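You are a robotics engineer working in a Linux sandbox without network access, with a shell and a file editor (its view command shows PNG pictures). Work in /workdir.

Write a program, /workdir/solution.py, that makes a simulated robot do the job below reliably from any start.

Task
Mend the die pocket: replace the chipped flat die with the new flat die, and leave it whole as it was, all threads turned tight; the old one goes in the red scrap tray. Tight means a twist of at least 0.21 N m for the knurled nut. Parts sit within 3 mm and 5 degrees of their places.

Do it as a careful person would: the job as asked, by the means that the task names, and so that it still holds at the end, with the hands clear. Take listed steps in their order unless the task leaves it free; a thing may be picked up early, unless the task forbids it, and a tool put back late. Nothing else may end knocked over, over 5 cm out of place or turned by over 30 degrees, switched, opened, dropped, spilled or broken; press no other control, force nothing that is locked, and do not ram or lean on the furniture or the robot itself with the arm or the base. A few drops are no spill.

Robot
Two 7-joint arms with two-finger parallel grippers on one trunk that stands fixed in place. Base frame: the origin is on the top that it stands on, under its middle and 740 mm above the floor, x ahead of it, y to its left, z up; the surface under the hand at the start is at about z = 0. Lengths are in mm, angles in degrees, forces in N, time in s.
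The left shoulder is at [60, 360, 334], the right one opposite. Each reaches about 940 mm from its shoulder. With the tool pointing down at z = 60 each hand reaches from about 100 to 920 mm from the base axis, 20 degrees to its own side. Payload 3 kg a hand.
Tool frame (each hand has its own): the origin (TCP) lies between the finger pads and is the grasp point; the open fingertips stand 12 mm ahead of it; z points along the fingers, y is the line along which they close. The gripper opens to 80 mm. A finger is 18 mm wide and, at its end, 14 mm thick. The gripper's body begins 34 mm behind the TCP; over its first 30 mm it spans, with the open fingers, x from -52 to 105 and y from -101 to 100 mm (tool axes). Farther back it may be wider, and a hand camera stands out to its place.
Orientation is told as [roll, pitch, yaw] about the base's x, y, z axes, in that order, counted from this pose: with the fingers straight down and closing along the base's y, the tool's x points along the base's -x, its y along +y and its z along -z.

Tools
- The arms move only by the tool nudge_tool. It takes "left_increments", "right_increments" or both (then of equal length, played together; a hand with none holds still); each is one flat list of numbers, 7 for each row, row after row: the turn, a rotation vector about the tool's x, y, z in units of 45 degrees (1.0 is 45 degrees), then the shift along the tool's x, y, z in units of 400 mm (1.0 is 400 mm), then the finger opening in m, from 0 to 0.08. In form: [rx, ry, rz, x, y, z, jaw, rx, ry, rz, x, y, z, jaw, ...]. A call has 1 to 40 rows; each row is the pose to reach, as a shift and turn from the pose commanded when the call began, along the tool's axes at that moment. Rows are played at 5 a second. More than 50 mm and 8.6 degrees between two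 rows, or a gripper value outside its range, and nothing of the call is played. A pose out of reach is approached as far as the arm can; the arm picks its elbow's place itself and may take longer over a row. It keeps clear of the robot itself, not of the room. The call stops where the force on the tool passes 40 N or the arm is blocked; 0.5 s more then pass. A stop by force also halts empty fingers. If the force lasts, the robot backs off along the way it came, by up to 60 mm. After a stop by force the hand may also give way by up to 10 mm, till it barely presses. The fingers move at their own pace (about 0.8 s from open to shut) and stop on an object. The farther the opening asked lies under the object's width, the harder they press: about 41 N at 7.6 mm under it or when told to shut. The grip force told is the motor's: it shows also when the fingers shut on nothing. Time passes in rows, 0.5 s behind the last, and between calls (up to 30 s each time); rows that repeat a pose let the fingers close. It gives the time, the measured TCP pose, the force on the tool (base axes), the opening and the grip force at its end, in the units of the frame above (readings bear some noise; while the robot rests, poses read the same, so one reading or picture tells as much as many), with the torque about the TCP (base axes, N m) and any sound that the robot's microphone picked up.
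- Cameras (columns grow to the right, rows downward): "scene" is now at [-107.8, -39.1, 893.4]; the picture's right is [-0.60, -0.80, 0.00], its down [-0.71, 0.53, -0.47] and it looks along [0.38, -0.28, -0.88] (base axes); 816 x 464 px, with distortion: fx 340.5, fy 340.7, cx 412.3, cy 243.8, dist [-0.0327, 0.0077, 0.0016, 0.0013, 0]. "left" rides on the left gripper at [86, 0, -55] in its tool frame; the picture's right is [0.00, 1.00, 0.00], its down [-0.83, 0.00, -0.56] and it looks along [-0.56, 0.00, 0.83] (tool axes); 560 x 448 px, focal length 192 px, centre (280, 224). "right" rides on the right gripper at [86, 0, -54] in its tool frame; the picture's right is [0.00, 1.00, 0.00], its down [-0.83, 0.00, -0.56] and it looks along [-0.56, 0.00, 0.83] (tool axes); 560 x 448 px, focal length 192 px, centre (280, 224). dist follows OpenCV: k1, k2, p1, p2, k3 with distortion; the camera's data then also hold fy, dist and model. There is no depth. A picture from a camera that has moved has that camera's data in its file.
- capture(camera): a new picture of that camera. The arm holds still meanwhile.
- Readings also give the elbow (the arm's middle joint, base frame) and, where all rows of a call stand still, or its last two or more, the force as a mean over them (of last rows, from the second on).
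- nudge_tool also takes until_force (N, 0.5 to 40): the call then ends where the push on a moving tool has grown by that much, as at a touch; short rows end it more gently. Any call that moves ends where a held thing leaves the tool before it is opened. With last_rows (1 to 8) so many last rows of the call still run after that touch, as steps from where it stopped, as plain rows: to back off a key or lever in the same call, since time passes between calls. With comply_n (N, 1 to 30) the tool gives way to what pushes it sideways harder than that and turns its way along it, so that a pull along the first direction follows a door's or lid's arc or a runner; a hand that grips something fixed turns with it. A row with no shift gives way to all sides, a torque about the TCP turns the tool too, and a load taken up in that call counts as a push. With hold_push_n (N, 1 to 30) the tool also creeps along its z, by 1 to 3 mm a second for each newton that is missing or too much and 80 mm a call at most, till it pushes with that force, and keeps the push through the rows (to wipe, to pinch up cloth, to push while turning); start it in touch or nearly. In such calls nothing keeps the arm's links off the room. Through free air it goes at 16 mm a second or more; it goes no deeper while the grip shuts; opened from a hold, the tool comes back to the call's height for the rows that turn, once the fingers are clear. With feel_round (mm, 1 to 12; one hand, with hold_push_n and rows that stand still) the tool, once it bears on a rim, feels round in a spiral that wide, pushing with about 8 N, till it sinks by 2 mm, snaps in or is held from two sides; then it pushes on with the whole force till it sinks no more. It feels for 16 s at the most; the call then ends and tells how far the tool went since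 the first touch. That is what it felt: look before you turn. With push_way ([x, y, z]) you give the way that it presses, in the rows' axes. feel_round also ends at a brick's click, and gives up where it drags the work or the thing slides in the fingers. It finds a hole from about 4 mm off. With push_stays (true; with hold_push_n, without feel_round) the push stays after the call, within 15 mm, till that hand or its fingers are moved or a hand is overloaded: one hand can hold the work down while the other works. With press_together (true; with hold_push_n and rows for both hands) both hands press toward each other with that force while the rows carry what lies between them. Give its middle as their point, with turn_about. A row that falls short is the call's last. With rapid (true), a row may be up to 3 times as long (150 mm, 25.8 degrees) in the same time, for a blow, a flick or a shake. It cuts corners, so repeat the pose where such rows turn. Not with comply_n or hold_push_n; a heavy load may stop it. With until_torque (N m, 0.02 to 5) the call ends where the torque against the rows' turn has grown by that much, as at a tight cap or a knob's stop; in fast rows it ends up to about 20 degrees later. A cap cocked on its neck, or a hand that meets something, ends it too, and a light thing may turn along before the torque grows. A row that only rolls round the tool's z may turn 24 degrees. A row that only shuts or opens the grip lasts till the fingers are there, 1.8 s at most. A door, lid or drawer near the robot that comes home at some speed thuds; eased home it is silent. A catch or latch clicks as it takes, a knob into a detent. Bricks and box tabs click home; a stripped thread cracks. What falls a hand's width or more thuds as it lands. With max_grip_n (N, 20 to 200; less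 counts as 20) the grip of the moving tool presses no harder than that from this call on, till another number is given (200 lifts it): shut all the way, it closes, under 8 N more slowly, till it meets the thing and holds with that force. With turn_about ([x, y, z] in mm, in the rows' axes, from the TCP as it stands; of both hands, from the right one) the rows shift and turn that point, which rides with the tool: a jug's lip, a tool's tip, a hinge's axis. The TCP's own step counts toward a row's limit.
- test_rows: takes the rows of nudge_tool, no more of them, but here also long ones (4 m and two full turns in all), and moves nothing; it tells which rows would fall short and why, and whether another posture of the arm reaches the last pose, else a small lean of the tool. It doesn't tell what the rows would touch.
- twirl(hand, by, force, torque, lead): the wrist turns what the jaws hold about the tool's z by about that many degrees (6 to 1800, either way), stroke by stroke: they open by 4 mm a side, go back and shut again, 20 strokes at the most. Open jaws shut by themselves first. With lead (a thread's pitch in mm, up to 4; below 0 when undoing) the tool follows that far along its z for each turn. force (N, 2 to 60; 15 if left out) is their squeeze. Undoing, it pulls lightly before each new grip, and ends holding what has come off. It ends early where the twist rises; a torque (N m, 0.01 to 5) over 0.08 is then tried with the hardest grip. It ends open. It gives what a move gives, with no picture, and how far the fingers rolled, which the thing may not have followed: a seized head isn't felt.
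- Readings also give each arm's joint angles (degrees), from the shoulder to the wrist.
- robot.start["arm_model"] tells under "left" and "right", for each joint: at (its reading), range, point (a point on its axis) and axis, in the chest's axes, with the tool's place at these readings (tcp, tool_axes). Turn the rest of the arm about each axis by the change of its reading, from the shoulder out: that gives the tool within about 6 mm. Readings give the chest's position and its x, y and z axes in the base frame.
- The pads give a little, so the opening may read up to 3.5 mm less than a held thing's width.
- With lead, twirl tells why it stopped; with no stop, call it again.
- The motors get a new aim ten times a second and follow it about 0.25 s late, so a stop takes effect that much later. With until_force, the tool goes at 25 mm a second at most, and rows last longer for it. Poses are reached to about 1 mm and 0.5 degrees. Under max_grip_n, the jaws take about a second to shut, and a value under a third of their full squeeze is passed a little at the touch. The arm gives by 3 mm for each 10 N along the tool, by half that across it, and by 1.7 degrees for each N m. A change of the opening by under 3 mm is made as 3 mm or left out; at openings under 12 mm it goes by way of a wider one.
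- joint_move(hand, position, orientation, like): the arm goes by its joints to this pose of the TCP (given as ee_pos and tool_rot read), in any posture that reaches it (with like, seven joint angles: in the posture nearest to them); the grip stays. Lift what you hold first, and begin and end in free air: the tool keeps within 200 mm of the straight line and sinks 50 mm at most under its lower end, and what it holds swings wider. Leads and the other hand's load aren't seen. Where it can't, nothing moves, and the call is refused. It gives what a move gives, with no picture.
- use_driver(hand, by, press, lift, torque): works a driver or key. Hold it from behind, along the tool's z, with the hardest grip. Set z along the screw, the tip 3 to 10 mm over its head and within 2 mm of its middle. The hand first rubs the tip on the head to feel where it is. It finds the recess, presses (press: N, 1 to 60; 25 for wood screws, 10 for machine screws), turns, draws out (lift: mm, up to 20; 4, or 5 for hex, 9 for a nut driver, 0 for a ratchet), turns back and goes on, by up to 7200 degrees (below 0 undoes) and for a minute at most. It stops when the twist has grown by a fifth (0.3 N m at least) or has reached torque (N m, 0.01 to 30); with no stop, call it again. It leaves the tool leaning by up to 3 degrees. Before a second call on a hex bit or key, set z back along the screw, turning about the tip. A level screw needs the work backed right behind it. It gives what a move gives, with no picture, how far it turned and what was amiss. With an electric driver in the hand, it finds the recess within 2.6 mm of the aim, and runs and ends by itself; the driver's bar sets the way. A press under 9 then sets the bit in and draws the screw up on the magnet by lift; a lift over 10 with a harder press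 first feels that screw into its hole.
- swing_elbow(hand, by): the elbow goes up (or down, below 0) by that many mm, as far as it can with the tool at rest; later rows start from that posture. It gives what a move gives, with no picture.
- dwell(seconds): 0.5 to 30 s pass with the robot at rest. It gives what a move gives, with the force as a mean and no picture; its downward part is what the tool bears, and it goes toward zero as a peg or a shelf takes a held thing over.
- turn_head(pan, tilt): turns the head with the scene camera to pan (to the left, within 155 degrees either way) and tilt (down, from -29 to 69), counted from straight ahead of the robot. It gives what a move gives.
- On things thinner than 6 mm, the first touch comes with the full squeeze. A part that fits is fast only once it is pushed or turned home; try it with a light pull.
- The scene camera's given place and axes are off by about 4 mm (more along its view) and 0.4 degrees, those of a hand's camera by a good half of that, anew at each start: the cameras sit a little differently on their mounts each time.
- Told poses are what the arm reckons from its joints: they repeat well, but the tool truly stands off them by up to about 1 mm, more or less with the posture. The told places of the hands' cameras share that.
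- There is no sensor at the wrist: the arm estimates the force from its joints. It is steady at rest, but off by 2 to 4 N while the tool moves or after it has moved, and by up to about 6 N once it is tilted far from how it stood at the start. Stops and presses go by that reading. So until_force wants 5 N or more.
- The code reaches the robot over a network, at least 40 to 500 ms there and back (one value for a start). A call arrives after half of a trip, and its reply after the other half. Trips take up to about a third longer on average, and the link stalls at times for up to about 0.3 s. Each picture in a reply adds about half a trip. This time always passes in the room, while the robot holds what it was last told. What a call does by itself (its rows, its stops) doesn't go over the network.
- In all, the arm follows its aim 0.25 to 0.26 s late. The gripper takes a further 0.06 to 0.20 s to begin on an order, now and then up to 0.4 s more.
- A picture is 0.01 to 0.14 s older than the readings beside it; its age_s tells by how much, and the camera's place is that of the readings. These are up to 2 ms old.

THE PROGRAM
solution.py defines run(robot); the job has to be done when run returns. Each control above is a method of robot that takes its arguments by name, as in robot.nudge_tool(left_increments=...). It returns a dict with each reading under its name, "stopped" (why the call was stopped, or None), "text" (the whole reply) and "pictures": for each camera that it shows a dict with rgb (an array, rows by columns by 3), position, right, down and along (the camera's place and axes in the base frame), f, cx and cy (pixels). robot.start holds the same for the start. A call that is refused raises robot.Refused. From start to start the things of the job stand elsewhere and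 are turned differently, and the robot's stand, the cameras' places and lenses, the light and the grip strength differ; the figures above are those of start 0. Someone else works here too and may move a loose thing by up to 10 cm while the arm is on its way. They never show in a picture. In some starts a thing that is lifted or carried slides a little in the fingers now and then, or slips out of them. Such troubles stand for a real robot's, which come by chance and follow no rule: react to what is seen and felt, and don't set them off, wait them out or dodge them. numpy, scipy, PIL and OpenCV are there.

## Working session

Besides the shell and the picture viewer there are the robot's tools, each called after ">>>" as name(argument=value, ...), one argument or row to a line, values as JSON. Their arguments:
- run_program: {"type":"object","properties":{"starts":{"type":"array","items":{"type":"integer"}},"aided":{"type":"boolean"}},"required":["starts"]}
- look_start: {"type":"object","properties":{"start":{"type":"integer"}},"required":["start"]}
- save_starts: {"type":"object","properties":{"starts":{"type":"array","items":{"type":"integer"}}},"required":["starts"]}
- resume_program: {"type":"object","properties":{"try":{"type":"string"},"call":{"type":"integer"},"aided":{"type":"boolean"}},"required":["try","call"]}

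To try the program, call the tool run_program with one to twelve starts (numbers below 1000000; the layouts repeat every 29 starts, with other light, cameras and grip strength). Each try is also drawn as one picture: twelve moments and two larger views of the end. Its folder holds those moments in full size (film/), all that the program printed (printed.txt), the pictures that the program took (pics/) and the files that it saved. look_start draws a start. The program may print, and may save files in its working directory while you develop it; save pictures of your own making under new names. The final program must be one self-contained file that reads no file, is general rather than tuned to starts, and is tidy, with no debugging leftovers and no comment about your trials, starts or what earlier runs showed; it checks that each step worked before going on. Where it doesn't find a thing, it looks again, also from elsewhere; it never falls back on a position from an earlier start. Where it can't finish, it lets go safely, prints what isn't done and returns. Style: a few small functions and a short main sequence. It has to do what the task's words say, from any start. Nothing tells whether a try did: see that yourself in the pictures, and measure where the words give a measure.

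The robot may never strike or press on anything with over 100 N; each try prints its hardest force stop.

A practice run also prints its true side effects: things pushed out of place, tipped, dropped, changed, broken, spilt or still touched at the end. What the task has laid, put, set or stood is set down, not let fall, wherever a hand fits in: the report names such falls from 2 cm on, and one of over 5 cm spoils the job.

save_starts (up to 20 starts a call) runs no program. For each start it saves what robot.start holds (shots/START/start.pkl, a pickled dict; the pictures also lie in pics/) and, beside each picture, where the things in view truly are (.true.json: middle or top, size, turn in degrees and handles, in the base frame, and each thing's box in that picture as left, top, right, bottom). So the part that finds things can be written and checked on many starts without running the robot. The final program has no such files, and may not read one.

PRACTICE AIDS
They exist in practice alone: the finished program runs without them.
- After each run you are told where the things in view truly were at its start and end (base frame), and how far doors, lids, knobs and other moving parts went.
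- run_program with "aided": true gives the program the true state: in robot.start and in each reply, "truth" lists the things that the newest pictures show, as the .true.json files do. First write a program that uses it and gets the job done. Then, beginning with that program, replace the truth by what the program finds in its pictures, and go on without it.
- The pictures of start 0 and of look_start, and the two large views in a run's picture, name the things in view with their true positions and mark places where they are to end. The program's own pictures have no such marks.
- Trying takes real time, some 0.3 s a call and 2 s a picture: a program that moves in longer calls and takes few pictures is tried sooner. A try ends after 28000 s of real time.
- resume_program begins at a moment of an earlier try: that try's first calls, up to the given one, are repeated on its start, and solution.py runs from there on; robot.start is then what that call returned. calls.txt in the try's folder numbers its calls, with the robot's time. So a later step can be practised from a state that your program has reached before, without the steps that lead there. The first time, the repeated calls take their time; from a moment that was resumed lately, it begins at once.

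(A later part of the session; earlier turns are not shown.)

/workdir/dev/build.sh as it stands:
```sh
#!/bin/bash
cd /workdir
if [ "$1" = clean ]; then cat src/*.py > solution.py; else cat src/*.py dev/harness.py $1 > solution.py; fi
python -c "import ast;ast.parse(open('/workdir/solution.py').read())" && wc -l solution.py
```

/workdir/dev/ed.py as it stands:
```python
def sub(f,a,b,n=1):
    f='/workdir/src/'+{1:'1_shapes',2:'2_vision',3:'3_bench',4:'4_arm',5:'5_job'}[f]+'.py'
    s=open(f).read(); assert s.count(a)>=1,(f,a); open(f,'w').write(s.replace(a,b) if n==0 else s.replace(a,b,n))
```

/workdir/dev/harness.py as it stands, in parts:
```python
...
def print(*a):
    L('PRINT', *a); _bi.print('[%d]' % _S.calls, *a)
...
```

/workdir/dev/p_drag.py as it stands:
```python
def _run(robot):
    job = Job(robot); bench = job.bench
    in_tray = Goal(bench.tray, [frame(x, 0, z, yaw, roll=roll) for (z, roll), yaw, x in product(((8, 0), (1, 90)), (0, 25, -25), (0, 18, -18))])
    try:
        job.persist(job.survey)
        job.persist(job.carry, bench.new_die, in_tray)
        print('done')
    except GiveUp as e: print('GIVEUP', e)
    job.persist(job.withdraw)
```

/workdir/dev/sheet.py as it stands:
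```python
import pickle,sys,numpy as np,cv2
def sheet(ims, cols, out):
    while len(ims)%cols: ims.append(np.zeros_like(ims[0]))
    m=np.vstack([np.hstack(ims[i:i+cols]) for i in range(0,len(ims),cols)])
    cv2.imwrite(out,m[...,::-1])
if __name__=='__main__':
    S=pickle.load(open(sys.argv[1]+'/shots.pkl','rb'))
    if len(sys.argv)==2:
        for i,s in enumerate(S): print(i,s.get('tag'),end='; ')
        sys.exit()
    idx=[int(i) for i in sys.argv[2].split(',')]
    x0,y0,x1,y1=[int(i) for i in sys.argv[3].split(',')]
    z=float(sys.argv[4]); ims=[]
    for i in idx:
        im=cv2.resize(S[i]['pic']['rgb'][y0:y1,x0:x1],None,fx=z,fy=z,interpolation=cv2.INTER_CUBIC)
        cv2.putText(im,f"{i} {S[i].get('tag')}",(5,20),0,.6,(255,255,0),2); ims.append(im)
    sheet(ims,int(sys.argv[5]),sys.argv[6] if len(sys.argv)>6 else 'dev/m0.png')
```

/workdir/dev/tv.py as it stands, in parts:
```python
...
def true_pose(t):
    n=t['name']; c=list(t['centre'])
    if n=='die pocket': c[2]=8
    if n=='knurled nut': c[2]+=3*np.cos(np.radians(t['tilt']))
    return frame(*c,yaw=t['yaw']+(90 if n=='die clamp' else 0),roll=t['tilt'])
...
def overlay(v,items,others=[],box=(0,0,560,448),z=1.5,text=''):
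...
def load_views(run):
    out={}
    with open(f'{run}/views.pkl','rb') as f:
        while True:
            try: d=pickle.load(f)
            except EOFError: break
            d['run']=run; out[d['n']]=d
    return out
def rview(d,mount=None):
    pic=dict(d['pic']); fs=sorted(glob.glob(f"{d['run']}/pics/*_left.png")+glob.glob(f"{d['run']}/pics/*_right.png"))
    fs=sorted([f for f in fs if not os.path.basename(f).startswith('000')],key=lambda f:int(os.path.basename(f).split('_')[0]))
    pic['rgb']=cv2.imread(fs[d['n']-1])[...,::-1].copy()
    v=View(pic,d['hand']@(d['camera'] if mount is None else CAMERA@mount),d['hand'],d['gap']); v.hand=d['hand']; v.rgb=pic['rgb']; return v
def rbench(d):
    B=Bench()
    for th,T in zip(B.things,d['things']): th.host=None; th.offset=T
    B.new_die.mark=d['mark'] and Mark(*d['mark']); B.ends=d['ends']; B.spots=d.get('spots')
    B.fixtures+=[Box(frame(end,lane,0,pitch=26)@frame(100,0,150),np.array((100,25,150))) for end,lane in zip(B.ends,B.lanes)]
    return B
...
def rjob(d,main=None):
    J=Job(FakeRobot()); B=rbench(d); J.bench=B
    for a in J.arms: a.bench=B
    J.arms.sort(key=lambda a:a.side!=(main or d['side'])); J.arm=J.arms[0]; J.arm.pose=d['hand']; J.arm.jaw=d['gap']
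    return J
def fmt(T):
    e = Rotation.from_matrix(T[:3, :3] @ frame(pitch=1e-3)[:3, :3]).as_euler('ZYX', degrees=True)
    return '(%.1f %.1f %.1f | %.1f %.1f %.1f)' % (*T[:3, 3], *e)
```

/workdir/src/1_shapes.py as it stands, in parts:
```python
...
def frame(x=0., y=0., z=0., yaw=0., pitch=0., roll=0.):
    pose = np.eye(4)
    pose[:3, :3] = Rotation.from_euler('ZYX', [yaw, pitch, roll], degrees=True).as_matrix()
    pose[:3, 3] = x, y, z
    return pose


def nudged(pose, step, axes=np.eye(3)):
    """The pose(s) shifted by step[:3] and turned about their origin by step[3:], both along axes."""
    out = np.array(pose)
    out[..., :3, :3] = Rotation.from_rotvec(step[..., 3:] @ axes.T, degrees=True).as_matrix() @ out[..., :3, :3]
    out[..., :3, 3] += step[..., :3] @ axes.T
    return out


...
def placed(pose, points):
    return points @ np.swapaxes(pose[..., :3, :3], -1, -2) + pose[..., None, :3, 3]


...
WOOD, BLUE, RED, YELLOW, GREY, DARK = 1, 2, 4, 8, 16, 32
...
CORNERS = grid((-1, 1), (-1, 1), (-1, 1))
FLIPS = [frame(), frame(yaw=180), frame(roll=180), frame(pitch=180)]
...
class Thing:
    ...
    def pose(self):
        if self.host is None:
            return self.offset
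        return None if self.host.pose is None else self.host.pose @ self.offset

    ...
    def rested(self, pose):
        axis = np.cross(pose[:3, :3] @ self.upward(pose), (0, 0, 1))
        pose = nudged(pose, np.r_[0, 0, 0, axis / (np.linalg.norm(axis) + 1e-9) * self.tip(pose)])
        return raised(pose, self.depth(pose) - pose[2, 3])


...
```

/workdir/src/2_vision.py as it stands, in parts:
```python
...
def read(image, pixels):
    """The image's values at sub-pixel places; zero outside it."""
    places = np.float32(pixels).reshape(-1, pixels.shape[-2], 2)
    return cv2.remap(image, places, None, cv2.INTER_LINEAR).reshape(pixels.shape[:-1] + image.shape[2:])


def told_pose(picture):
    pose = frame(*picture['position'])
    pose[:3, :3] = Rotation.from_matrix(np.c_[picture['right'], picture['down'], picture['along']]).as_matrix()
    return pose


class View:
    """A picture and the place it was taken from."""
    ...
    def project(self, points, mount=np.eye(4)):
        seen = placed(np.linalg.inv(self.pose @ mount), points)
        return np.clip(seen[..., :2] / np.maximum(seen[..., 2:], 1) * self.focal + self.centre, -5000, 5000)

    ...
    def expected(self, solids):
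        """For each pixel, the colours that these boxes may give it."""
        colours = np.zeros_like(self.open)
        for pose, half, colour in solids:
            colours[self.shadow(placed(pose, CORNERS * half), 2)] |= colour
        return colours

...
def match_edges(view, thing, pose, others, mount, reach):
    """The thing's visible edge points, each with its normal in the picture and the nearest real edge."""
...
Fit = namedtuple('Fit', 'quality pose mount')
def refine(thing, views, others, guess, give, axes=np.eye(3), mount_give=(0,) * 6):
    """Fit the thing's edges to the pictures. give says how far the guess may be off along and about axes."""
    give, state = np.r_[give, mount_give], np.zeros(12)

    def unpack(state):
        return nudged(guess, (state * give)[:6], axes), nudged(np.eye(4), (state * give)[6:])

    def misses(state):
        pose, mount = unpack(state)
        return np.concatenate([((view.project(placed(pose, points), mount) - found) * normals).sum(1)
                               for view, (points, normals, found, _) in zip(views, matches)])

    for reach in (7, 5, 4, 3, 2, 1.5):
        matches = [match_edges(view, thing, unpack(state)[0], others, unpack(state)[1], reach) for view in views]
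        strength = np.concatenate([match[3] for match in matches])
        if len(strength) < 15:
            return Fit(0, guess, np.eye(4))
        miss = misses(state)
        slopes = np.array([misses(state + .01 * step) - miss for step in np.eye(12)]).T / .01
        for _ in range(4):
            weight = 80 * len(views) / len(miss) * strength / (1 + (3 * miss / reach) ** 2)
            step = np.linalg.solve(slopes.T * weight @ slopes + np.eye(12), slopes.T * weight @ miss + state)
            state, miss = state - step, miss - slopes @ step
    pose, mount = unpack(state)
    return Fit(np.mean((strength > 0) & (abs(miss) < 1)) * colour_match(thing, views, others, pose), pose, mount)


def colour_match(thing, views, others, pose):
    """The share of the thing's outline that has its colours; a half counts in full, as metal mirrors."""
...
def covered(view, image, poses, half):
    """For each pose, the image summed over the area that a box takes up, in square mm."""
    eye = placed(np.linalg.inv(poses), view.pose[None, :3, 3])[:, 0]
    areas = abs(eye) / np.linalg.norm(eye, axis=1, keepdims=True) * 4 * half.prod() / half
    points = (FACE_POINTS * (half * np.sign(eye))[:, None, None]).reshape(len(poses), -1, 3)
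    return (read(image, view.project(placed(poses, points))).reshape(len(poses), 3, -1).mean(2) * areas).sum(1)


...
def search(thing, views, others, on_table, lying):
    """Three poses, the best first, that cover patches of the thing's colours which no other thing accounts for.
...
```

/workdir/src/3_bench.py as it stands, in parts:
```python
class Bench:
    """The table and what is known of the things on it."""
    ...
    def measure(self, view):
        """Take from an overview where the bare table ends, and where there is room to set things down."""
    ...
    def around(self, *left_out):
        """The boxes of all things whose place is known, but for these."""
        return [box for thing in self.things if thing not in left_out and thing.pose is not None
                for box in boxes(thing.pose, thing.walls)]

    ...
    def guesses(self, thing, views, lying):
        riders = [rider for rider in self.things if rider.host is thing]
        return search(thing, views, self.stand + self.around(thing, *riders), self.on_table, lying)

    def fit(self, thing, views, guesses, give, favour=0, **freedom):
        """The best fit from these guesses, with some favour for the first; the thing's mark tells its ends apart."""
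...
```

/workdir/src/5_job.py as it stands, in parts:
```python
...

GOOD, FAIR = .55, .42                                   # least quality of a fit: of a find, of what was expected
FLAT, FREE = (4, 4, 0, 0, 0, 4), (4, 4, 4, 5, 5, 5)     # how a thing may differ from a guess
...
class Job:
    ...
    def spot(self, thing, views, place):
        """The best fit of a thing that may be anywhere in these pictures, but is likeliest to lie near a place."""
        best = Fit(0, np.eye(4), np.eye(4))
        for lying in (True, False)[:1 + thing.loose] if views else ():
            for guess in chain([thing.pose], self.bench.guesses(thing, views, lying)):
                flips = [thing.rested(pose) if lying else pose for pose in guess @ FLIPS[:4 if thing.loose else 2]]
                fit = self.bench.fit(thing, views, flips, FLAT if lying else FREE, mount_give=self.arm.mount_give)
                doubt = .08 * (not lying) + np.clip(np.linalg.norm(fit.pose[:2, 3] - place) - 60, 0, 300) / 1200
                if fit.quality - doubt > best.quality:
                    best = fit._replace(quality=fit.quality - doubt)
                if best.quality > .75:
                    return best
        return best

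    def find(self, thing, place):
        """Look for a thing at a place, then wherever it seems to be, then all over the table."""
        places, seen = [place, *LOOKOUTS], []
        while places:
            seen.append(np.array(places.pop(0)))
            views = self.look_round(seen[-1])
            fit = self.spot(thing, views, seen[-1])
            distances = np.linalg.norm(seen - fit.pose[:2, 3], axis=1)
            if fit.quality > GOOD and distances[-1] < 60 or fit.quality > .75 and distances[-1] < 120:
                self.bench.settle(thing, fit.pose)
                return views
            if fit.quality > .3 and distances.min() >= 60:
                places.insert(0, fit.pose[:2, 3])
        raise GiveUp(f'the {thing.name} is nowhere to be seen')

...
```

```bash
cd /workdir; cat > dev/t_die.py <<'E'
import sys; sys.path.insert(0,'/workdir/dev')
from tv import *
from multiprocessing import Pool
def one(run):
    S=pickle.load(open(run+'/scene.pkl','rb')); D=load_views(run); G=pickle.load(open(run+'/groups.pkl','rb'))
    die=next(t for t in S['truth'] if t['name']=='flat die' and 'centre' in t); c=np.array(die['centre'])
    v=View(S['pic'],told_pose(S['pic'])); B=Bench(); B.measure(v)
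    for th in (B.pocket,B.tray): th.place(next(B.guesses(th,[v],True)))
    gs=list(B.guesses(B.new_die,[v],True))
    out=os.path.basename(run)+' %s over %s'%(c[:2],[int(np.linalg.norm(g[:3,3]-c)) for g in gs])
    for g in G:
        J=rjob(D[g[0]]); J.arm.mount_give=(0,)*6; J.bench.new_die.place(frame(500,500,17)); views=[rview(D[n]) for n in g]
        place=np.mean([D[n]['hand'][:2,3] for n in g],0); t=time.process_time()
        gs=list(J.bench.guesses(J.bench.new_die,views,True))
        f=J.spot(J.bench.new_die,views,place)
        out+=' | d%3d %s q%.2f e%3d %.0fs'%(np.linalg.norm(place-c[:2]),str([int(np.linalg.norm(g[:3,3]-c)) for g in gs]).ljust(15),f.quality,np.linalg.norm(f.pose[:3,3]-c),time.process_time()-t)
    return out
if __name__=='__main__':
    with Pool(2) as P:
        for o in P.map(one,sorted(glob.glob('/workdir/runs/025_*'))): print(o)
E
OMP_NUM_THREADS=1 python dev/t_die.py
```

```text
025_start29 [ 226. -327.] over [103, 725, 192] | d 69 [334, 423, 2]   q0.73 e  0 14s | d107 [4, 330, 414]   q0.74 e  1 14s | d176 [328, 565, 678] q0.49 e604 15s
025_start33 [ 159. -226.] over [9, 196, 643] | d 40 [2, 398, 774]   q0.70 e  0 15s | d186 [241, 405, 426] q0.24 e315 14s | d 57 [2, 402, 437]   q0.74 e  0 17s
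025_start34 [264.  75.] over [330, 504, 9] | d  0 [0, 504, 495]   q0.74 e  0 14s | d340 [744, 176, 256] q0.07 e373 15s | d185 [299, 688, 309] q0.11 e307 14s
025_start36 [  66. -168.] over [605, 299, 464] | d 29 [0, 599, 753]   q0.77 e  0 6s | d295 [850, 272, 606] q0.36 e822 15s | d 79 [0, 336, 581]   q0.69 e  0 16s
025_start37 [ 448. -421.] over [203, 839, 238] | d130 [575, 630, 633] q0.54 e533 15s | d168 [651, 570, 398] q0.58 e914 14s | d393 [774, 693, 686] q0.28 e695 15s
025_start38 [409. -42.] over [475, 30, 543] | d  0 [3, 521, 428]   q0.70 e  0 13s | d269 [519, 477, 2]   q0.56 e  2 13s | d292 [5, 250, 535]   q0.59 e  4 14s
025_start40 [ 146. -248.] over [11, 203, 647] | d 79 [2, 763, 350]   q0.75 e  0 16s | d191 [231, 306, 814] q0.67 e830 14s | d 78 [1, 354, 453]   q0.79 e  0 5s
025_start41 [ 102. -171.] over [596, 15, 446] | d 29 [2, 350, 720]   q0.79 e  0 5s | d261 [284, 429, 758] q0.16 e127 13s | d 43 [0, 351, 463]   q0.78 e  0 5s
025_start43 [ 187. -292.] over [139, 705, 310] | d 79 [2, 272, 352]   q0.77 e  0 5s | d143 [2, 366, 270]   q0.59 e  0 10s | d128 [4, 534, 520]   q0.71 e  1 11s
025_start46 [ 237. -194.] over [247, 591, 10] | d 40 [0, 648, 475]   q0.75 e  0 4s | d109 [4, 318, 569]   q0.67 e  1 11s | d 98 [654, 337, 327] q0.27 e572 10s
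025_start51 [ 324. -475.] over [76, 212, 547] | d130 [3, 592, 412]   q0.64 e  1 10s | d175 [484, 592, 708] q0.61 e972 11s | d350 [661, 217, 6]   q0.64 e  3 11s
025_start57 [  65. -240.] over [685, 262, 360] | d117 [524, 673, 381] q0.23 e395 11s | d271 [653, 507, 244] q0.39 e876 11s | d106 [375, 523, 474] q0.44 e381 12s
```

```bash
cd /workdir; cat > dev/a.py <<'E'
import sys; sys.path.insert(0,'/workdir/dev')
from tv import *
pal=np.zeros((64,3),np.uint8); pal[WOOD]=(120,90,50); pal[BLUE]=(0,0,255); pal[RED]=(255,0,0); pal[YELLOW]=(255,255,0); pal[GREY]=(255,255,255); pal[DARK]=(0,0,0)
ims=[]
for s in sys.argv[1:]:
    S=pickle.load(open(f'/workdir/runs/025_start{s}/scene.pkl','rb'))
    v=View(S['pic'],told_pose(S['pic'])); B=Bench(); B.measure(v)
    for th in (B.pocket,B.tray): th.place(next(B.guesses(th,[v],True)))
    rgb=S['pic']['rgb'].copy(); cl=pal[v.colours]; e=v.expected(B.stand+B.around(B.new_die))&v.colours>0
    cl[e]=cl[e]//2+np.uint8((0,100,0))
    for k,g in enumerate(B.guesses(B.new_die,[v],True)):
        cv2.polylines(cl,[cv2.convexHull(np.int32(v.project(placed(g,CORNERS*B.new_die.half))))],True,(255,0,255) if k==0 else (0,255,255),1)
    ims.append(np.hstack([rgb[60:440,130:690],cl[60:440,130:690]]))
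cv2.imwrite('/workdir/dev/m0.png',np.vstack(ims)[...,::-1])
E
python dev/a.py 29 36 57
```

```text
(no output)
```

View /workdir/dev/m0.png

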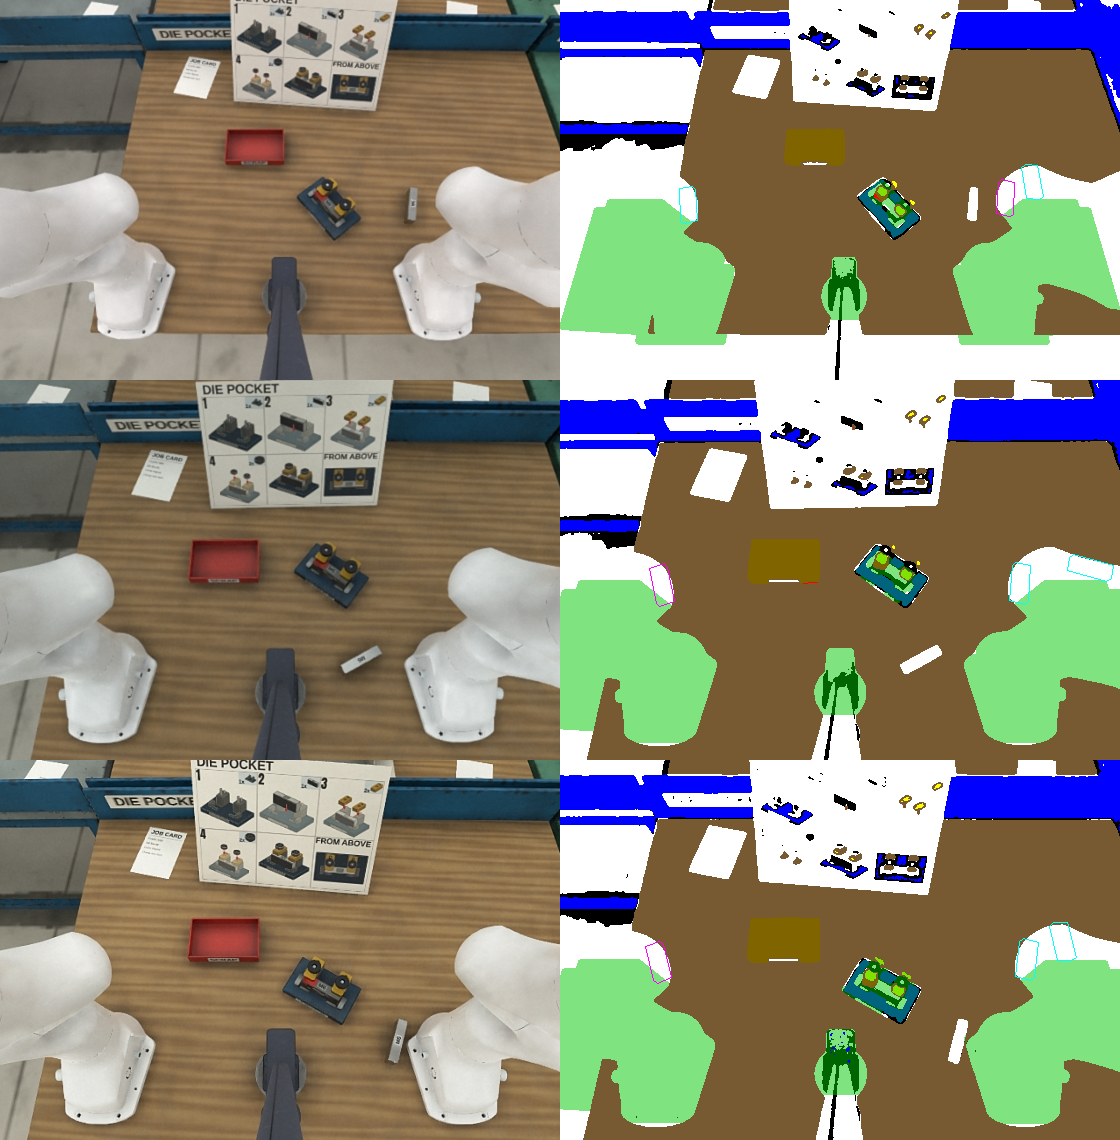

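```bash
cd /workdir; python - <<'E'
import sys; sys.path.insert(0,'dev')
from ed import sub
sub(3,"search(thing, views, self.stand + self.around(thing, *riders)","search(thing, views, self.around(thing, *riders)")
sub(2,'''    """For each pose, the image summed over the area that a box takes up, in square mm."""''','''    """For each pose and each of the three faces that a box shows, the image summed over it, in square mm."""''')
sub(2,'''    return (read(image, view.project(placed(poses, points))).reshape(len(poses), 3, -1).mean(2) * areas).sum(1)
''','''    return read(image, view.project(placed(poses, points))).reshape(len(poses), 3, 34, -1).mean(2) * areas[..., None]
''')
sub(2,'''        inner.append(np.float32(own) + odd - .7 * bare)
''','''        inner.append(np.float32(np.dstack([1. * own + odd - .1 * bare, -.9 * bare])))
''')
sub(2,'''            scores = sum(covered(view, a, poses, thing.half) - covered(view, b, poses, thing.half + 9)
                         for view, a, b in zip(views, inner, outer))
''','''            within = sum(covered(view, image, poses, thing.half) for view, image in zip(views, inner))
            around = sum(covered(view, image, poses, thing.half + 9) for view, image in zip(views, outer))
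            scores = (within[..., 0] + within[..., 1] * poses[:, 2, :3] ** 2 - around[..., 0]).sum(1)   # sides mirror
''')
E
OMP_NUM_THREADS=1 python dev/t_die.py
```

```text
025_start29 [ 226. -327.] over [8, 328, 560] | d 69 [1, 326, 823]   q0.72 e  0 12s | d107 [1, 325, 834]   q0.74 e  1 12s | d176 [373, 263, 328] q0.23 e866 12s
025_start33 [ 159. -226.] over [9, 422, 281] | d 40 [2, 247, 356]   q0.71 e  0 13s | d186 [251, 165, 339] q0.34 e338 16s | d 57 [2, 397, 524]   q0.73 e  0 17s
025_start34 [264.  75.] over [7, 229, 109] | d  0 [0, 495, 410]   q0.74 e  0 12s | d340 [235, 250, 780] q0.07 e239 13s | d185 [8, 336, 712]   q0.66 e  0 12s
025_start36 [  66. -168.] over [4, 387, 495] | d 29 [0, 151, 753]   q0.76 e  0 5s | d295 [156, 96, 250]  q0.36 e822 14s | d 79 [0, 156, 329]   q0.68 e  0 16s
025_start37 [ 448. -421.] over [13, 112, 445] | d130 [5, 592, 630]   q0.59 e  1 17s | d168 [6, 398, 546]   q0.58 e914 17s | d393 [582, 430, 658] q0.25 e919 15s
025_start38 [409. -42.] over [30, 256, 173] | d  0 [1, 521, 420]   q0.71 e  0 15s | d269 [494, 477, 694] q0.10 e533 15s | d292 [5, 265, 384]   q0.59 e  4 16s
025_start40 [ 146. -248.] over [10, 496, 356] | d 79 [2, 292, 350]   q0.75 e  0 17s | d191 [395, 348, 794] q0.67 e830 15s | d 78 [1, 259, 354]   q0.79 e  0 6s
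025_start41 [ 102. -171.] over [15, 331, 477] | d 29 [1, 719, 331]   q0.79 e  0 6s | d261 [421, 758, 325] q0.05 e335 16s | d 43 [0, 414, 172]   q0.78 e  0 6s
025_start43 [ 187. -292.] over [16, 332, 625] | d 79 [2, 352, 451]   q0.76 e  0 6s | d143 [2, 368, 332]   q0.59 e  0 15s | d128 [4, 317, 299]   q0.71 e  1 14s
025_start46 [ 237. -194.] over [2, 400, 294] | d 40 [0, 274, 522]   q0.75 e  0 5s | d109 [4, 276, 569]   q0.70 e  1 15s | d 98 [1, 278, 654]   q0.63 e  0 17s
025_start51 [ 324. -475.] over [213, 547, 287] | d130 [3, 549, 417]   q0.64 e  1 14s | d175 [4, 707, 410]   q0.61 e  0 15s | d350 [542, 6, 216]   q0.64 e  3 16s
025_start57 [  65. -240.] over [5, 379, 577] | d117 [229, 10, 286]  q0.16 e  8 17s | d271 [224, 310, 162] q0.39 e876 17s | d106 [3, 375, 231]   q0.63 e  0 18s
```

```bash
cd /workdir; cat > dev/a.py <<'E'
import sys; sys.path.insert(0,'/workdir/dev')
from tv import *
run='/workdir/runs/025_start'+sys.argv[1]; D=load_views(run); g=pickle.load(open(run+'/groups.pkl','rb'))[int(sys.argv[2])]
J=rjob(D[g[0]]); B=J.bench; J.arm.mount_give=(0,)*6; th=B.new_die; th.place(frame(500,500,17)); views=[rview(D[n]) for n in g]
items=[]
for lying in (True,False):
  for guess in B.guesses(th,views,lying):
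    flips = [th.rested(pose) if lying else pose for pose in guess @ FLIPS]
    f=B.fit(th,views,flips,FLAT if lying else FREE); print(fmt(guess),fmt(f.pose),'%.2f'%f.quality,[len(match_edges(v,th,f.pose,B.stand+B.around(th),np.eye(4),2)[0]) for v in views],colour_match(th,views,B.stand+B.around(th),f.pose))
    items.append((th,f.pose))
ims=[overlay(v,items,B.around(th),z=1) for v in views]
cv2.imwrite('/workdir/dev/m0.png',np.vstack([np.hstack(ims[i:i+2]) for i in range(0,len(ims),2)])[...,::-1])
E
python dev/a.py 40 1; python dev/a.py 57 0
```

```text
(85.5 -638.2 45.0 | -41.9 90.0 -180.0) (77.2 -641.0 45.0 | -43.0 90.0 180.0) 0.09 [0, 125, 43, 0] 1
(-76.7 -516.0 17.0 | 110.2 0.0 -0.0) (-94.7 -521.3 17.0 | 94.6 0.0 0.0) 0.58 [0, 0, 24, 0] 1
(684.6 335.8 17.0 | 155.8 0.0 0.0) (675.1 340.1 17.0 | 156.8 0.0 0.0) 0.24 [0, 0, 0, 69] 1
(136.2 -557.0 69.5 | -41.1 7.1 -5.7) (136.5 -554.6 71.8 | -36.1 12.3 -4.2) 0.35 [0, 110, 46, 0] 1
(77.0 -627.8 44.6 | -43.3 11.1 2.0) (78.9 -632.1 42.9 | -42.3 13.9 -4.6) 0.35 [0, 116, 61, 0] 1
(103.7 -127.2 69.4 | -149.5 -0.6 -0.4) (107.3 -127.8 66.1 | -142.4 1.7 8.1) 0.43 [0, 0, 149, 125] 1
(44.0 -13.0 45.0 | 20.4 90.0 180.0) (45.5 -17.8 45.0 | 24.9 90.0 180.0) 0.18 [111, 107, 0, 40] 1
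(57.0 -246.4 17.0 | 145.4 0.0 0.0) (60.5 -247.5 17.0 | 147.4 0.0 0.0) 0.21 [162, 134, 142, 100] 1
(-22.1 -512.0 45.0 | 139.0 90.0 -180.0) (-22.1 -512.0 45.0 | 139.0 90.0 -180.0) 0.00 [0, 0, 0, 0] 1
(77.0 -232.5 93.6 | 97.1 72.7 -79.8) (76.0 -234.5 95.3 | 76.7 66.7 -97.7) 0.12 [86, 77, 117, 56] 1
(-12.4 64.5 76.1 | 48.1 2.0 -5.1) (-11.2 69.7 69.1 | 62.4 -8.9 7.7) 0.21 [15, 36, 0, 0] 1
(424.3 66.0 55.4 | 125.1 -8.1 39.1) (431.4 66.0 56.3 | 118.5 -3.3 30.5) 0.23 [120, 0, 0, 108] 1
```

View /workdir/dev/m0.png

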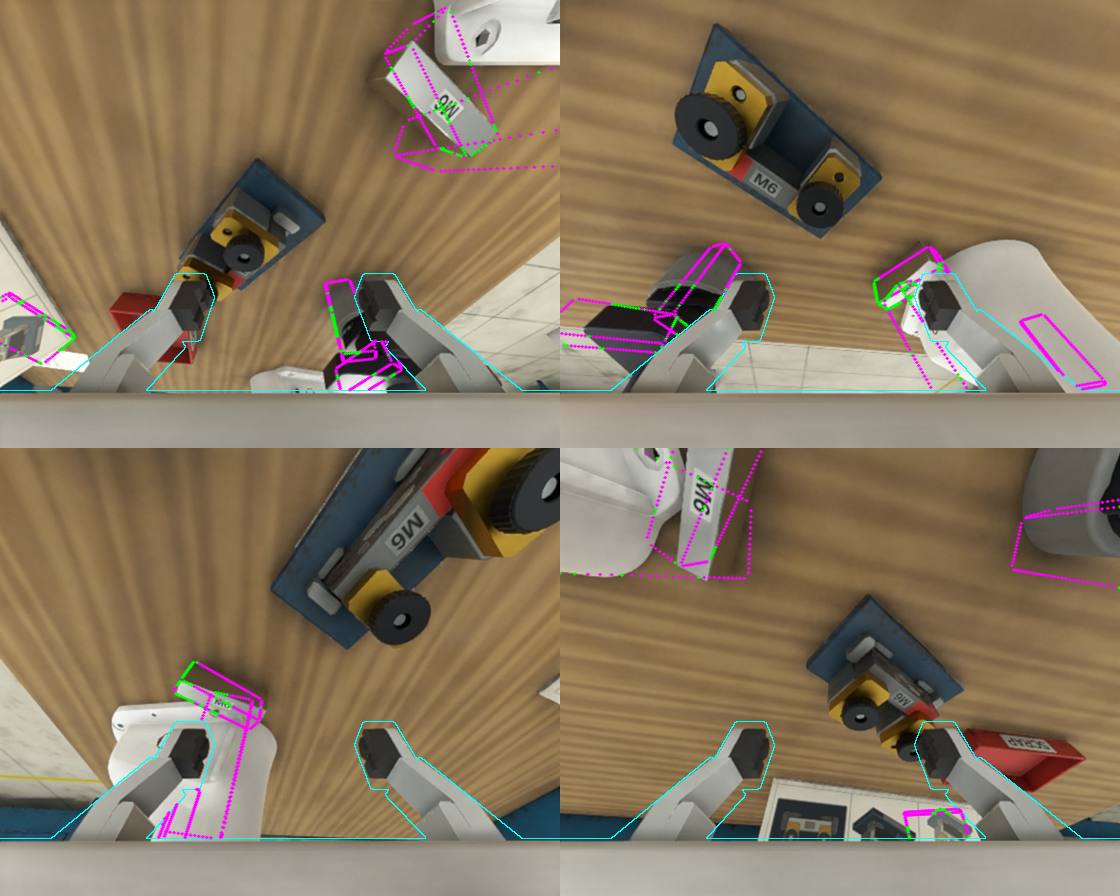

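```bash
cd /workdir; cat > dev/t_basin.py <<'E'
import sys; sys.path.insert(0,'/workdir/dev')
from tv import *
from multiprocessing import Pool
import tv
src=open('/workdir/src/2_vision.py').read()
def one(run):
    S=pickle.load(open(run+'/scene.pkl','rb')); D=load_views(run); g=pickle.load(open(run+'/groups.pkl','rb'))[0]
    die=next(t for t in S['truth'] if t['name']=='flat die' and 'centre' in t); T=true_pose(die)
    B=rbench(D[g[0]]); views=[rview(D[n]) for n in g]; out=[]; th=B.new_die; oth=B.stand+B.around(th)
    for reaches,give in (('(7, 5, 4, 3, 2, 1.5)',4),('(14, 10, 7, 5, 3, 2, 1.5)',4),('(14, 10, 7, 5, 3, 2, 1.5)',8),('(20, 14, 10, 7, 5, 3, 2, 1.5)',8),('(10, 10, 10, 7, 5, 3, 2, 1.5)',8)):
        ns=dict(tv.__dict__); exec(src.replace('(7, 5, 4, 3, 2, 1.5)',reaches),ns); rng=np.random.default_rng(1); ok=0
        for k in range(10):
            f=ns['refine'](th,views,oth,nudged(T,rng.normal(size=6)*(7,7,0,0,0,9)),(give,give,0,0,0,give))
            ok+=np.linalg.norm(f.pose[:3,3]-T[:3,3])<2.5
        out.append(int(ok))
    return out
if __name__=='__main__':
    with Pool(2) as P: r=np.array(P.map(one,sorted(glob.glob('/workdir/runs/025_*'))))
    print(r.T, r.sum(0))
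E
OMP_NUM_THREADS=1 python dev/t_basin.py
```

```text
[[ 7  7  8  6  7  6  6  7  6  7  8  6]
 [ 8  8  8  9  9  8  7  7  9  8  9  7]
 [ 8  8  8  9  9  8  7  7  9  8  9  8]
 [ 8  8  9  9  9  9  8  8  9 10  9  8]
 [ 8  8  8  9  9  8  7  7  9  7  8  7]] [ 81  97  98 104  95]
```

```bash
cd /workdir; python - <<'E'
import sys; sys.path.insert(0,'dev')
from ed import sub
sub(2,"    for reach in (7, 5, 4, 3, 2, 1.5):","    for reach in (20, 14, 10, 7, 5, 4, 3, 2, 1.5)[0 if give[0] > 5 else 3:]:")
s=open('src/5_job.py').read()
a=s.index('        best = Fit(0, np.eye(4), np.eye(4))'); b=s.index('    def find(')
s=s[:a]+'''        best = Fit(0, np.eye(4), np.eye(4))
        for lying in (True, False)[:1 + thing.loose] if views else ():
            for guess in chain([thing.pose], self.bench.guesses(thing, views, lying)):
                flips = [thing.rested(pose) if lying else pose for pose in guess @ FLIPS[:4 if thing.loose else 2]]
                for give in np.outer((1, 2), FLAT if lying else FREE):
                    fit = self.bench.fit(thing, views, flips, give, mount_give=self.arm.mount_give)
                    doubt = .08 * (not lying) + np.clip(np.linalg.norm(fit.pose[:2, 3] - place) - 100, 0, 300) / 1200
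                    if fit.quality - doubt > best.quality:
                        best = fit._replace(quality=fit.quality - doubt)
                    if best.quality > SURE:
                        return best
        return best

'''+s[b:]
open('src/5_job.py','w').write(s)
sub(5,'''GOOD, FAIR = .55, .42                                   # least quality of a fit: of a find, of what was expected''','''SURE, GOOD, FAIR = .68, .55, .42                        # qualities of a fit; a fair one does for what was expected''')
sub(5,"if fit.quality > GOOD and distances[-1] < 60 or fit.quality > .75 and distances[-1] < 120:","if fit.quality > (GOOD if distances[-1] < 60 else SURE) and distances[-1] < 120:")
E
sed -i 's/J.bench.new_die.place(frame(500,500,17))/J.bench.new_die.place(gs0)/; s/    out=os.path/    gs0=gs[0]; out=os.path/' dev/t_die.py; OMP_NUM_THREADS=1 python dev/t_die.py
```

```text
025_start29 [ 226. -327.] over [8, 328, 560] | d 69 [1, 326, 823]   q0.71 e  0 3s | d107 [1, 325, 834]   q0.76 e  1 3s | d176 [373, 263, 328] q0.52 e  0 13s
025_start33 [ 159. -226.] over [9, 422, 281] | d 40 [2, 247, 356]   q0.71 e  0 5s | d186 [251, 165, 339] q0.34 e338 15s | d 57 [2, 397, 524]   q0.73 e  0 6s
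025_start34 [264.  75.] over [7, 229, 109] | d  0 [0, 495, 410]   q0.74 e  0 3s | d340 [235, 250, 780] q0.50 e  2 15s | d185 [8, 336, 712]   q0.69 e  0 3s
025_start36 [  66. -168.] over [4, 387, 495] | d 29 [0, 151, 753]   q0.77 e  0 3s | d295 [156, 96, 250]  q0.69 e  3 4s | d 79 [0, 156, 329]   q0.72 e  0 3s
025_start37 [ 448. -421.] over [13, 112, 445] | d130 [5, 592, 630]   q0.63 e  1 18s | d168 [6, 398, 546]   q0.56 e566 18s | d393 [582, 430, 658] q0.24 e148 16s
025_start38 [409. -42.] over [30, 256, 173] | d  0 [1, 521, 420]   q0.71 e  0 6s | d269 [494, 477, 694] q0.35 e515 16s | d292 [5, 265, 384]   q0.63 e  4 18s
025_start40 [ 146. -248.] over [10, 496, 356] | d 79 [2, 292, 350]   q0.77 e  0 6s | d191 [395, 348, 794] q0.50 e379 18s | d 78 [1, 259, 354]   q0.81 e  0 6s
025_start41 [ 102. -171.] over [15, 331, 477] | d 29 [1, 719, 331]   q0.79 e  0 6s | d261 [421, 758, 325] q0.33 e  9 18s | d 43 [0, 414, 172]   q0.78 e  0 5s
025_start43 [ 187. -292.] over [16, 332, 625] | d 79 [2, 352, 451]   q0.78 e  0 6s | d143 [2, 368, 332]   q0.62 e  0 17s | d128 [4, 317, 299]   q0.74 e  1 6s
025_start46 [ 237. -194.] over [2, 400, 294] | d 40 [0, 274, 522]   q0.75 e  0 4s | d109 [4, 276, 569]   q0.71 e  1 4s | d 98 [1, 278, 654]   q0.66 e  0 20s
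025_start51 [ 324. -475.] over [213, 547, 287] | d130 [3, 549, 417]   q0.68 e  1 18s | d175 [4, 707, 410]   q0.65 e  0 20s | d350 [542, 6, 216]   q0.68 e  3 11s
025_start57 [  65. -240.] over [5, 379, 577] | d117 [229, 10, 286]  q0.60 e  0 22s | d271 [224, 310, 162] q0.71 e  1 5s | d106 [3, 375, 231]   q0.68 e  0 22s
```

```bash
cd /workdir; dev/build.sh dev/p_drag.py
```

```text
1249 solution.py
```

>>> run_program(
  starts=[28,7,11,18],
  aided=true,
)

```text
start 28: the program ran to its end; ended at 123 s after 103 calls; force stops 0; side effects: none; picture: runs/026_start28/film.png
truly, at the start (base frame, mm): die pocket middle [181.0, -90.0, 37.0], turned -121.0 degrees; flat die middle [65.0, -240.0, 17.0], turned -20.0 degrees; die clamp middle [212.0, -70.0, 56.0], turned -121.0 degrees; die clamp middle [178.0, -127.0, 56.0], turned -121.0 degrees; knurled nut middle [211.0, -70.0, 70.0], turned -121.0 degrees; knurled nut middle [178.0, -127.0, 70.0], turned -121.0 degrees; chipped flat die middle [175.0, -87.0, 33.0], turned -121.0 degrees; red scrap tray top [300.0, 130.0, 4.0], turned -90.0 degrees; leaflet middle [543.0, -13.0, 133.0], turned -95.0 degrees; leaflet middle [841.0, -120.0, 133.0], turned 90.0 degrees; job card middle [820.0, -560.0, 0.0], turned 77.0 degrees; job card middle [560.0, 320.0, 0.0], turned -103.0 degrees; scrap tray middle [300.0, 130.0, 15.0], turned -90.0 degrees
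truly, at the end (base frame, mm): die pocket middle [181.0, -90.0, 37.0], turned -121.0 degrees; flat die middle [65.0, -240.0, 17.0], turned -20.0 degrees; die clamp middle [212.0, -70.0, 56.0], turned -121.0 degrees; die clamp middle [178.0, -127.0, 56.0], turned -121.0 degrees; knurled nut middle [211.0, -70.0, 70.0], turned -121.0 degrees; knurled nut middle [178.0, -127.0, 70.0], turned -121.0 degrees; chipped flat die middle [175.0, -87.0, 33.0], turned -121.0 degrees; red scrap tray top [300.0, 130.0, 4.0], turned -90.0 degrees
[98] GIVEUP the new die lies where no hand can take it
calls 103 views 12 tests 67 clock 123 wall 106 cpu 24

start 7: the program ran to its end; ended at 126 s after 88 calls; force stops 0; side effects: none; picture: runs/026_start7/film.png
truly, at the start (base frame, mm): die pocket middle [266.0, -118.0, 37.0], turned -128.0 degrees; flat die middle [66.0, -168.0, 17.0], turned 118.0 degrees; die clamp middle [300.0, -103.0, 56.0], turned -128.0 degrees; die clamp middle [260.0, -155.0, 56.0], turned -128.0 degrees; knurled nut middle [299.0, -102.0, 70.0], turned -128.0 degrees; knurled nut middle [259.0, -154.0, 70.0], turned -128.0 degrees; chipped flat die middle [262.0, -115.0, 33.0], turned -128.0 degrees; red scrap tray top [300.0, 130.0, 4.0], turned -90.0 degrees; leaflet middle [552.0, -33.0, 133.0], turned -89.0 degrees; leaflet middle [841.0, -120.0, 133.0], turned 90.0 degrees; job card middle [560.0, 320.0, 0.0], turned -103.0 degrees; scrap tray middle [300.0, 130.0, 15.0], turned -90.0 degrees
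truly, at the end (base frame, mm): die pocket middle [266.0, -118.0, 37.0], turned -128.0 degrees; flat die middle [301.0, 149.0, 21.0], turned -114.0 degrees; die clamp middle [300.0, -103.0, 56.0], turned -128.0 degrees; die clamp middle [260.0, -155.0, 56.0], turned -128.0 degrees; knurled nut middle [299.0, -102.0, 70.0], turned -128.0 degrees; knurled nut middle [259.0, -154.0, 70.0], turned -128.0 degrees; chipped flat die middle [262.0, -115.0, 33.0], turned -128.0 degrees; red scrap tray top [300.0, 130.0, 4.0], turned -90.0 degrees
[82] done
calls 88 views 17 tests 32 clock 126 wall 72 cpu 6

start 11: the program ran to its end; ended at 149 s after 178 calls; force stops 0; side effects: none; picture: runs/026_start11/film.png
truly, at the start (base frame, mm): die pocket middle [302.0, -134.0, 37.0], turned -75.0 degrees; flat die middle [146.0, -248.0, 17.0], turned -171.0 degrees; die clamp middle [310.0, -97.0, 56.0], turned -75.0 degrees; die clamp middle [326.0, -161.0, 56.0], turned -75.0 degrees; knurled nut middle [309.0, -98.0, 70.0], turned -75.0 degrees; knurled nut middle [326.0, -161.0, 70.0], turned -75.0 degrees; chipped flat die middle [296.0, -135.0, 33.0], turned -75.0 degrees; red scrap tray top [400.0, 180.0, 4.0], turned -90.0 degrees; leaflet middle [600.0, -98.0, 133.0], turned -92.0 degrees; job card middle [660.0, 370.0, 0.0], turned -103.0 degrees; job card middle [920.0, -510.0, 0.0], turned 77.0 degrees; scrap tray middle [400.0, 180.0, 15.0], turned -90.0 degrees; leaflet middle [941.0, -70.0, 133.0], turned 90.0 degrees
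truly, at the end (base frame, mm): die pocket middle [302.0, -134.0, 37.0], turned -75.0 degrees; flat die middle [146.0, -248.0, 17.0], turned -170.0 degrees; red scrap tray top [400.0, 180.0, 4.0], turned -90.0 degrees; leaflet middle [600.0, -98.0, 133.0], turned -92.0 degrees
[132] GIVEUP there is no place to put the new die
[138] Trying again: the hand finds no way there.
[142] Trying again: the hand does not get there.
[144] Trying again: the hand does not get there.
[146] Trying again: the hand does not get there.
[148] Trying again: the hand does not get there.
[150] Trying again: the hand does not get there.
[152] Trying again: the hand does not get there.
[154] Trying again: the hand does not get there.
[156] Trying again: the hand does not get there.
[158] Trying again: the hand does not get there.
[160] Trying again: the hand does not get there.
[162] Trying again: the hand does not get there.
[164] Trying again: the hand does not get there.
[166] Trying again: the hand does not get there.
[168] Trying again: the hand does not get there.
[170] Trying again: the hand does not get there.
[172] Trying again: the hand does not get there.
[174] Trying again: the hand does not get there.
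[176] Trying again: the hand does not get there.
[178] Trying again: the hand does not get there.
Traceback (most recent call last):
  File "solution.py", line 1237, in run
    try: _run(_Robot(robot))
         ~~~~^^^^^^^^^^^^^^^
  File "solution.py", line 1249, in _run
    job.persist(job.withdraw)
    ~~~~~~~~~~~^^^^^^^^^^^^^^
  File "solution.py", line 1045, in persist
    raise GiveUp('it failed again and again')
<run_path>.GiveUp: it failed again and again

calls 178 views 15 tests 93 clock 149 wall 97 cpu 10

start 18: the program ran to its end; ended at 229 s after 145 calls; force stops 0; side effects: none; picture: runs/026_start18/film.png
truly, at the start (base frame, mm): die pocket middle [222.0, 3.0, 37.0], turned -103.0 degrees; flat die middle [80.0, -178.0, 17.0], turned 2.0 degrees; die clamp middle [246.0, 31.0, 56.0], turned -103.0 degrees; die clamp middle [232.0, -33.0, 56.0], turned -103.0 degrees; knurled nut middle [245.0, 32.0, 70.0], turned -103.0 degrees; knurled nut middle [231.0, -33.0, 70.0], turned -103.0 degrees; chipped flat die middle [216.0, 4.0, 33.0], turned -103.0 degrees; red scrap tray top [400.0, 180.0, 4.0], turned -90.0 degrees; leaflet middle [661.0, -83.0, 133.0], turned -91.0 degrees; job card middle [660.0, 370.0, 0.0], turned -103.0 degrees; scrap tray middle [400.0, 180.0, 15.0], turned -90.0 degrees
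truly, at the end (base frame, mm): die pocket middle [222.0, 3.0, 37.0], turned -103.0 degrees; flat die middle [399.0, 198.0, 21.0], turned -115.0 degrees; die clamp middle [246.0, 31.0, 56.0], turned -103.0 degrees; die clamp middle [232.0, -33.0, 56.0], turned -103.0 degrees; knurled nut middle [245.0, 32.0, 70.0], turned -103.0 degrees; knurled nut middle [231.0, -33.0, 70.0], turned -103.0 degrees; chipped flat die middle [216.0, 4.0, 33.0], turned -103.0 degrees; red scrap tray top [400.0, 180.0, 4.0], turned -90.0 degrees
[138] done
calls 145 views 23 tests 61 clock 229 wall 155 cpu 25
```

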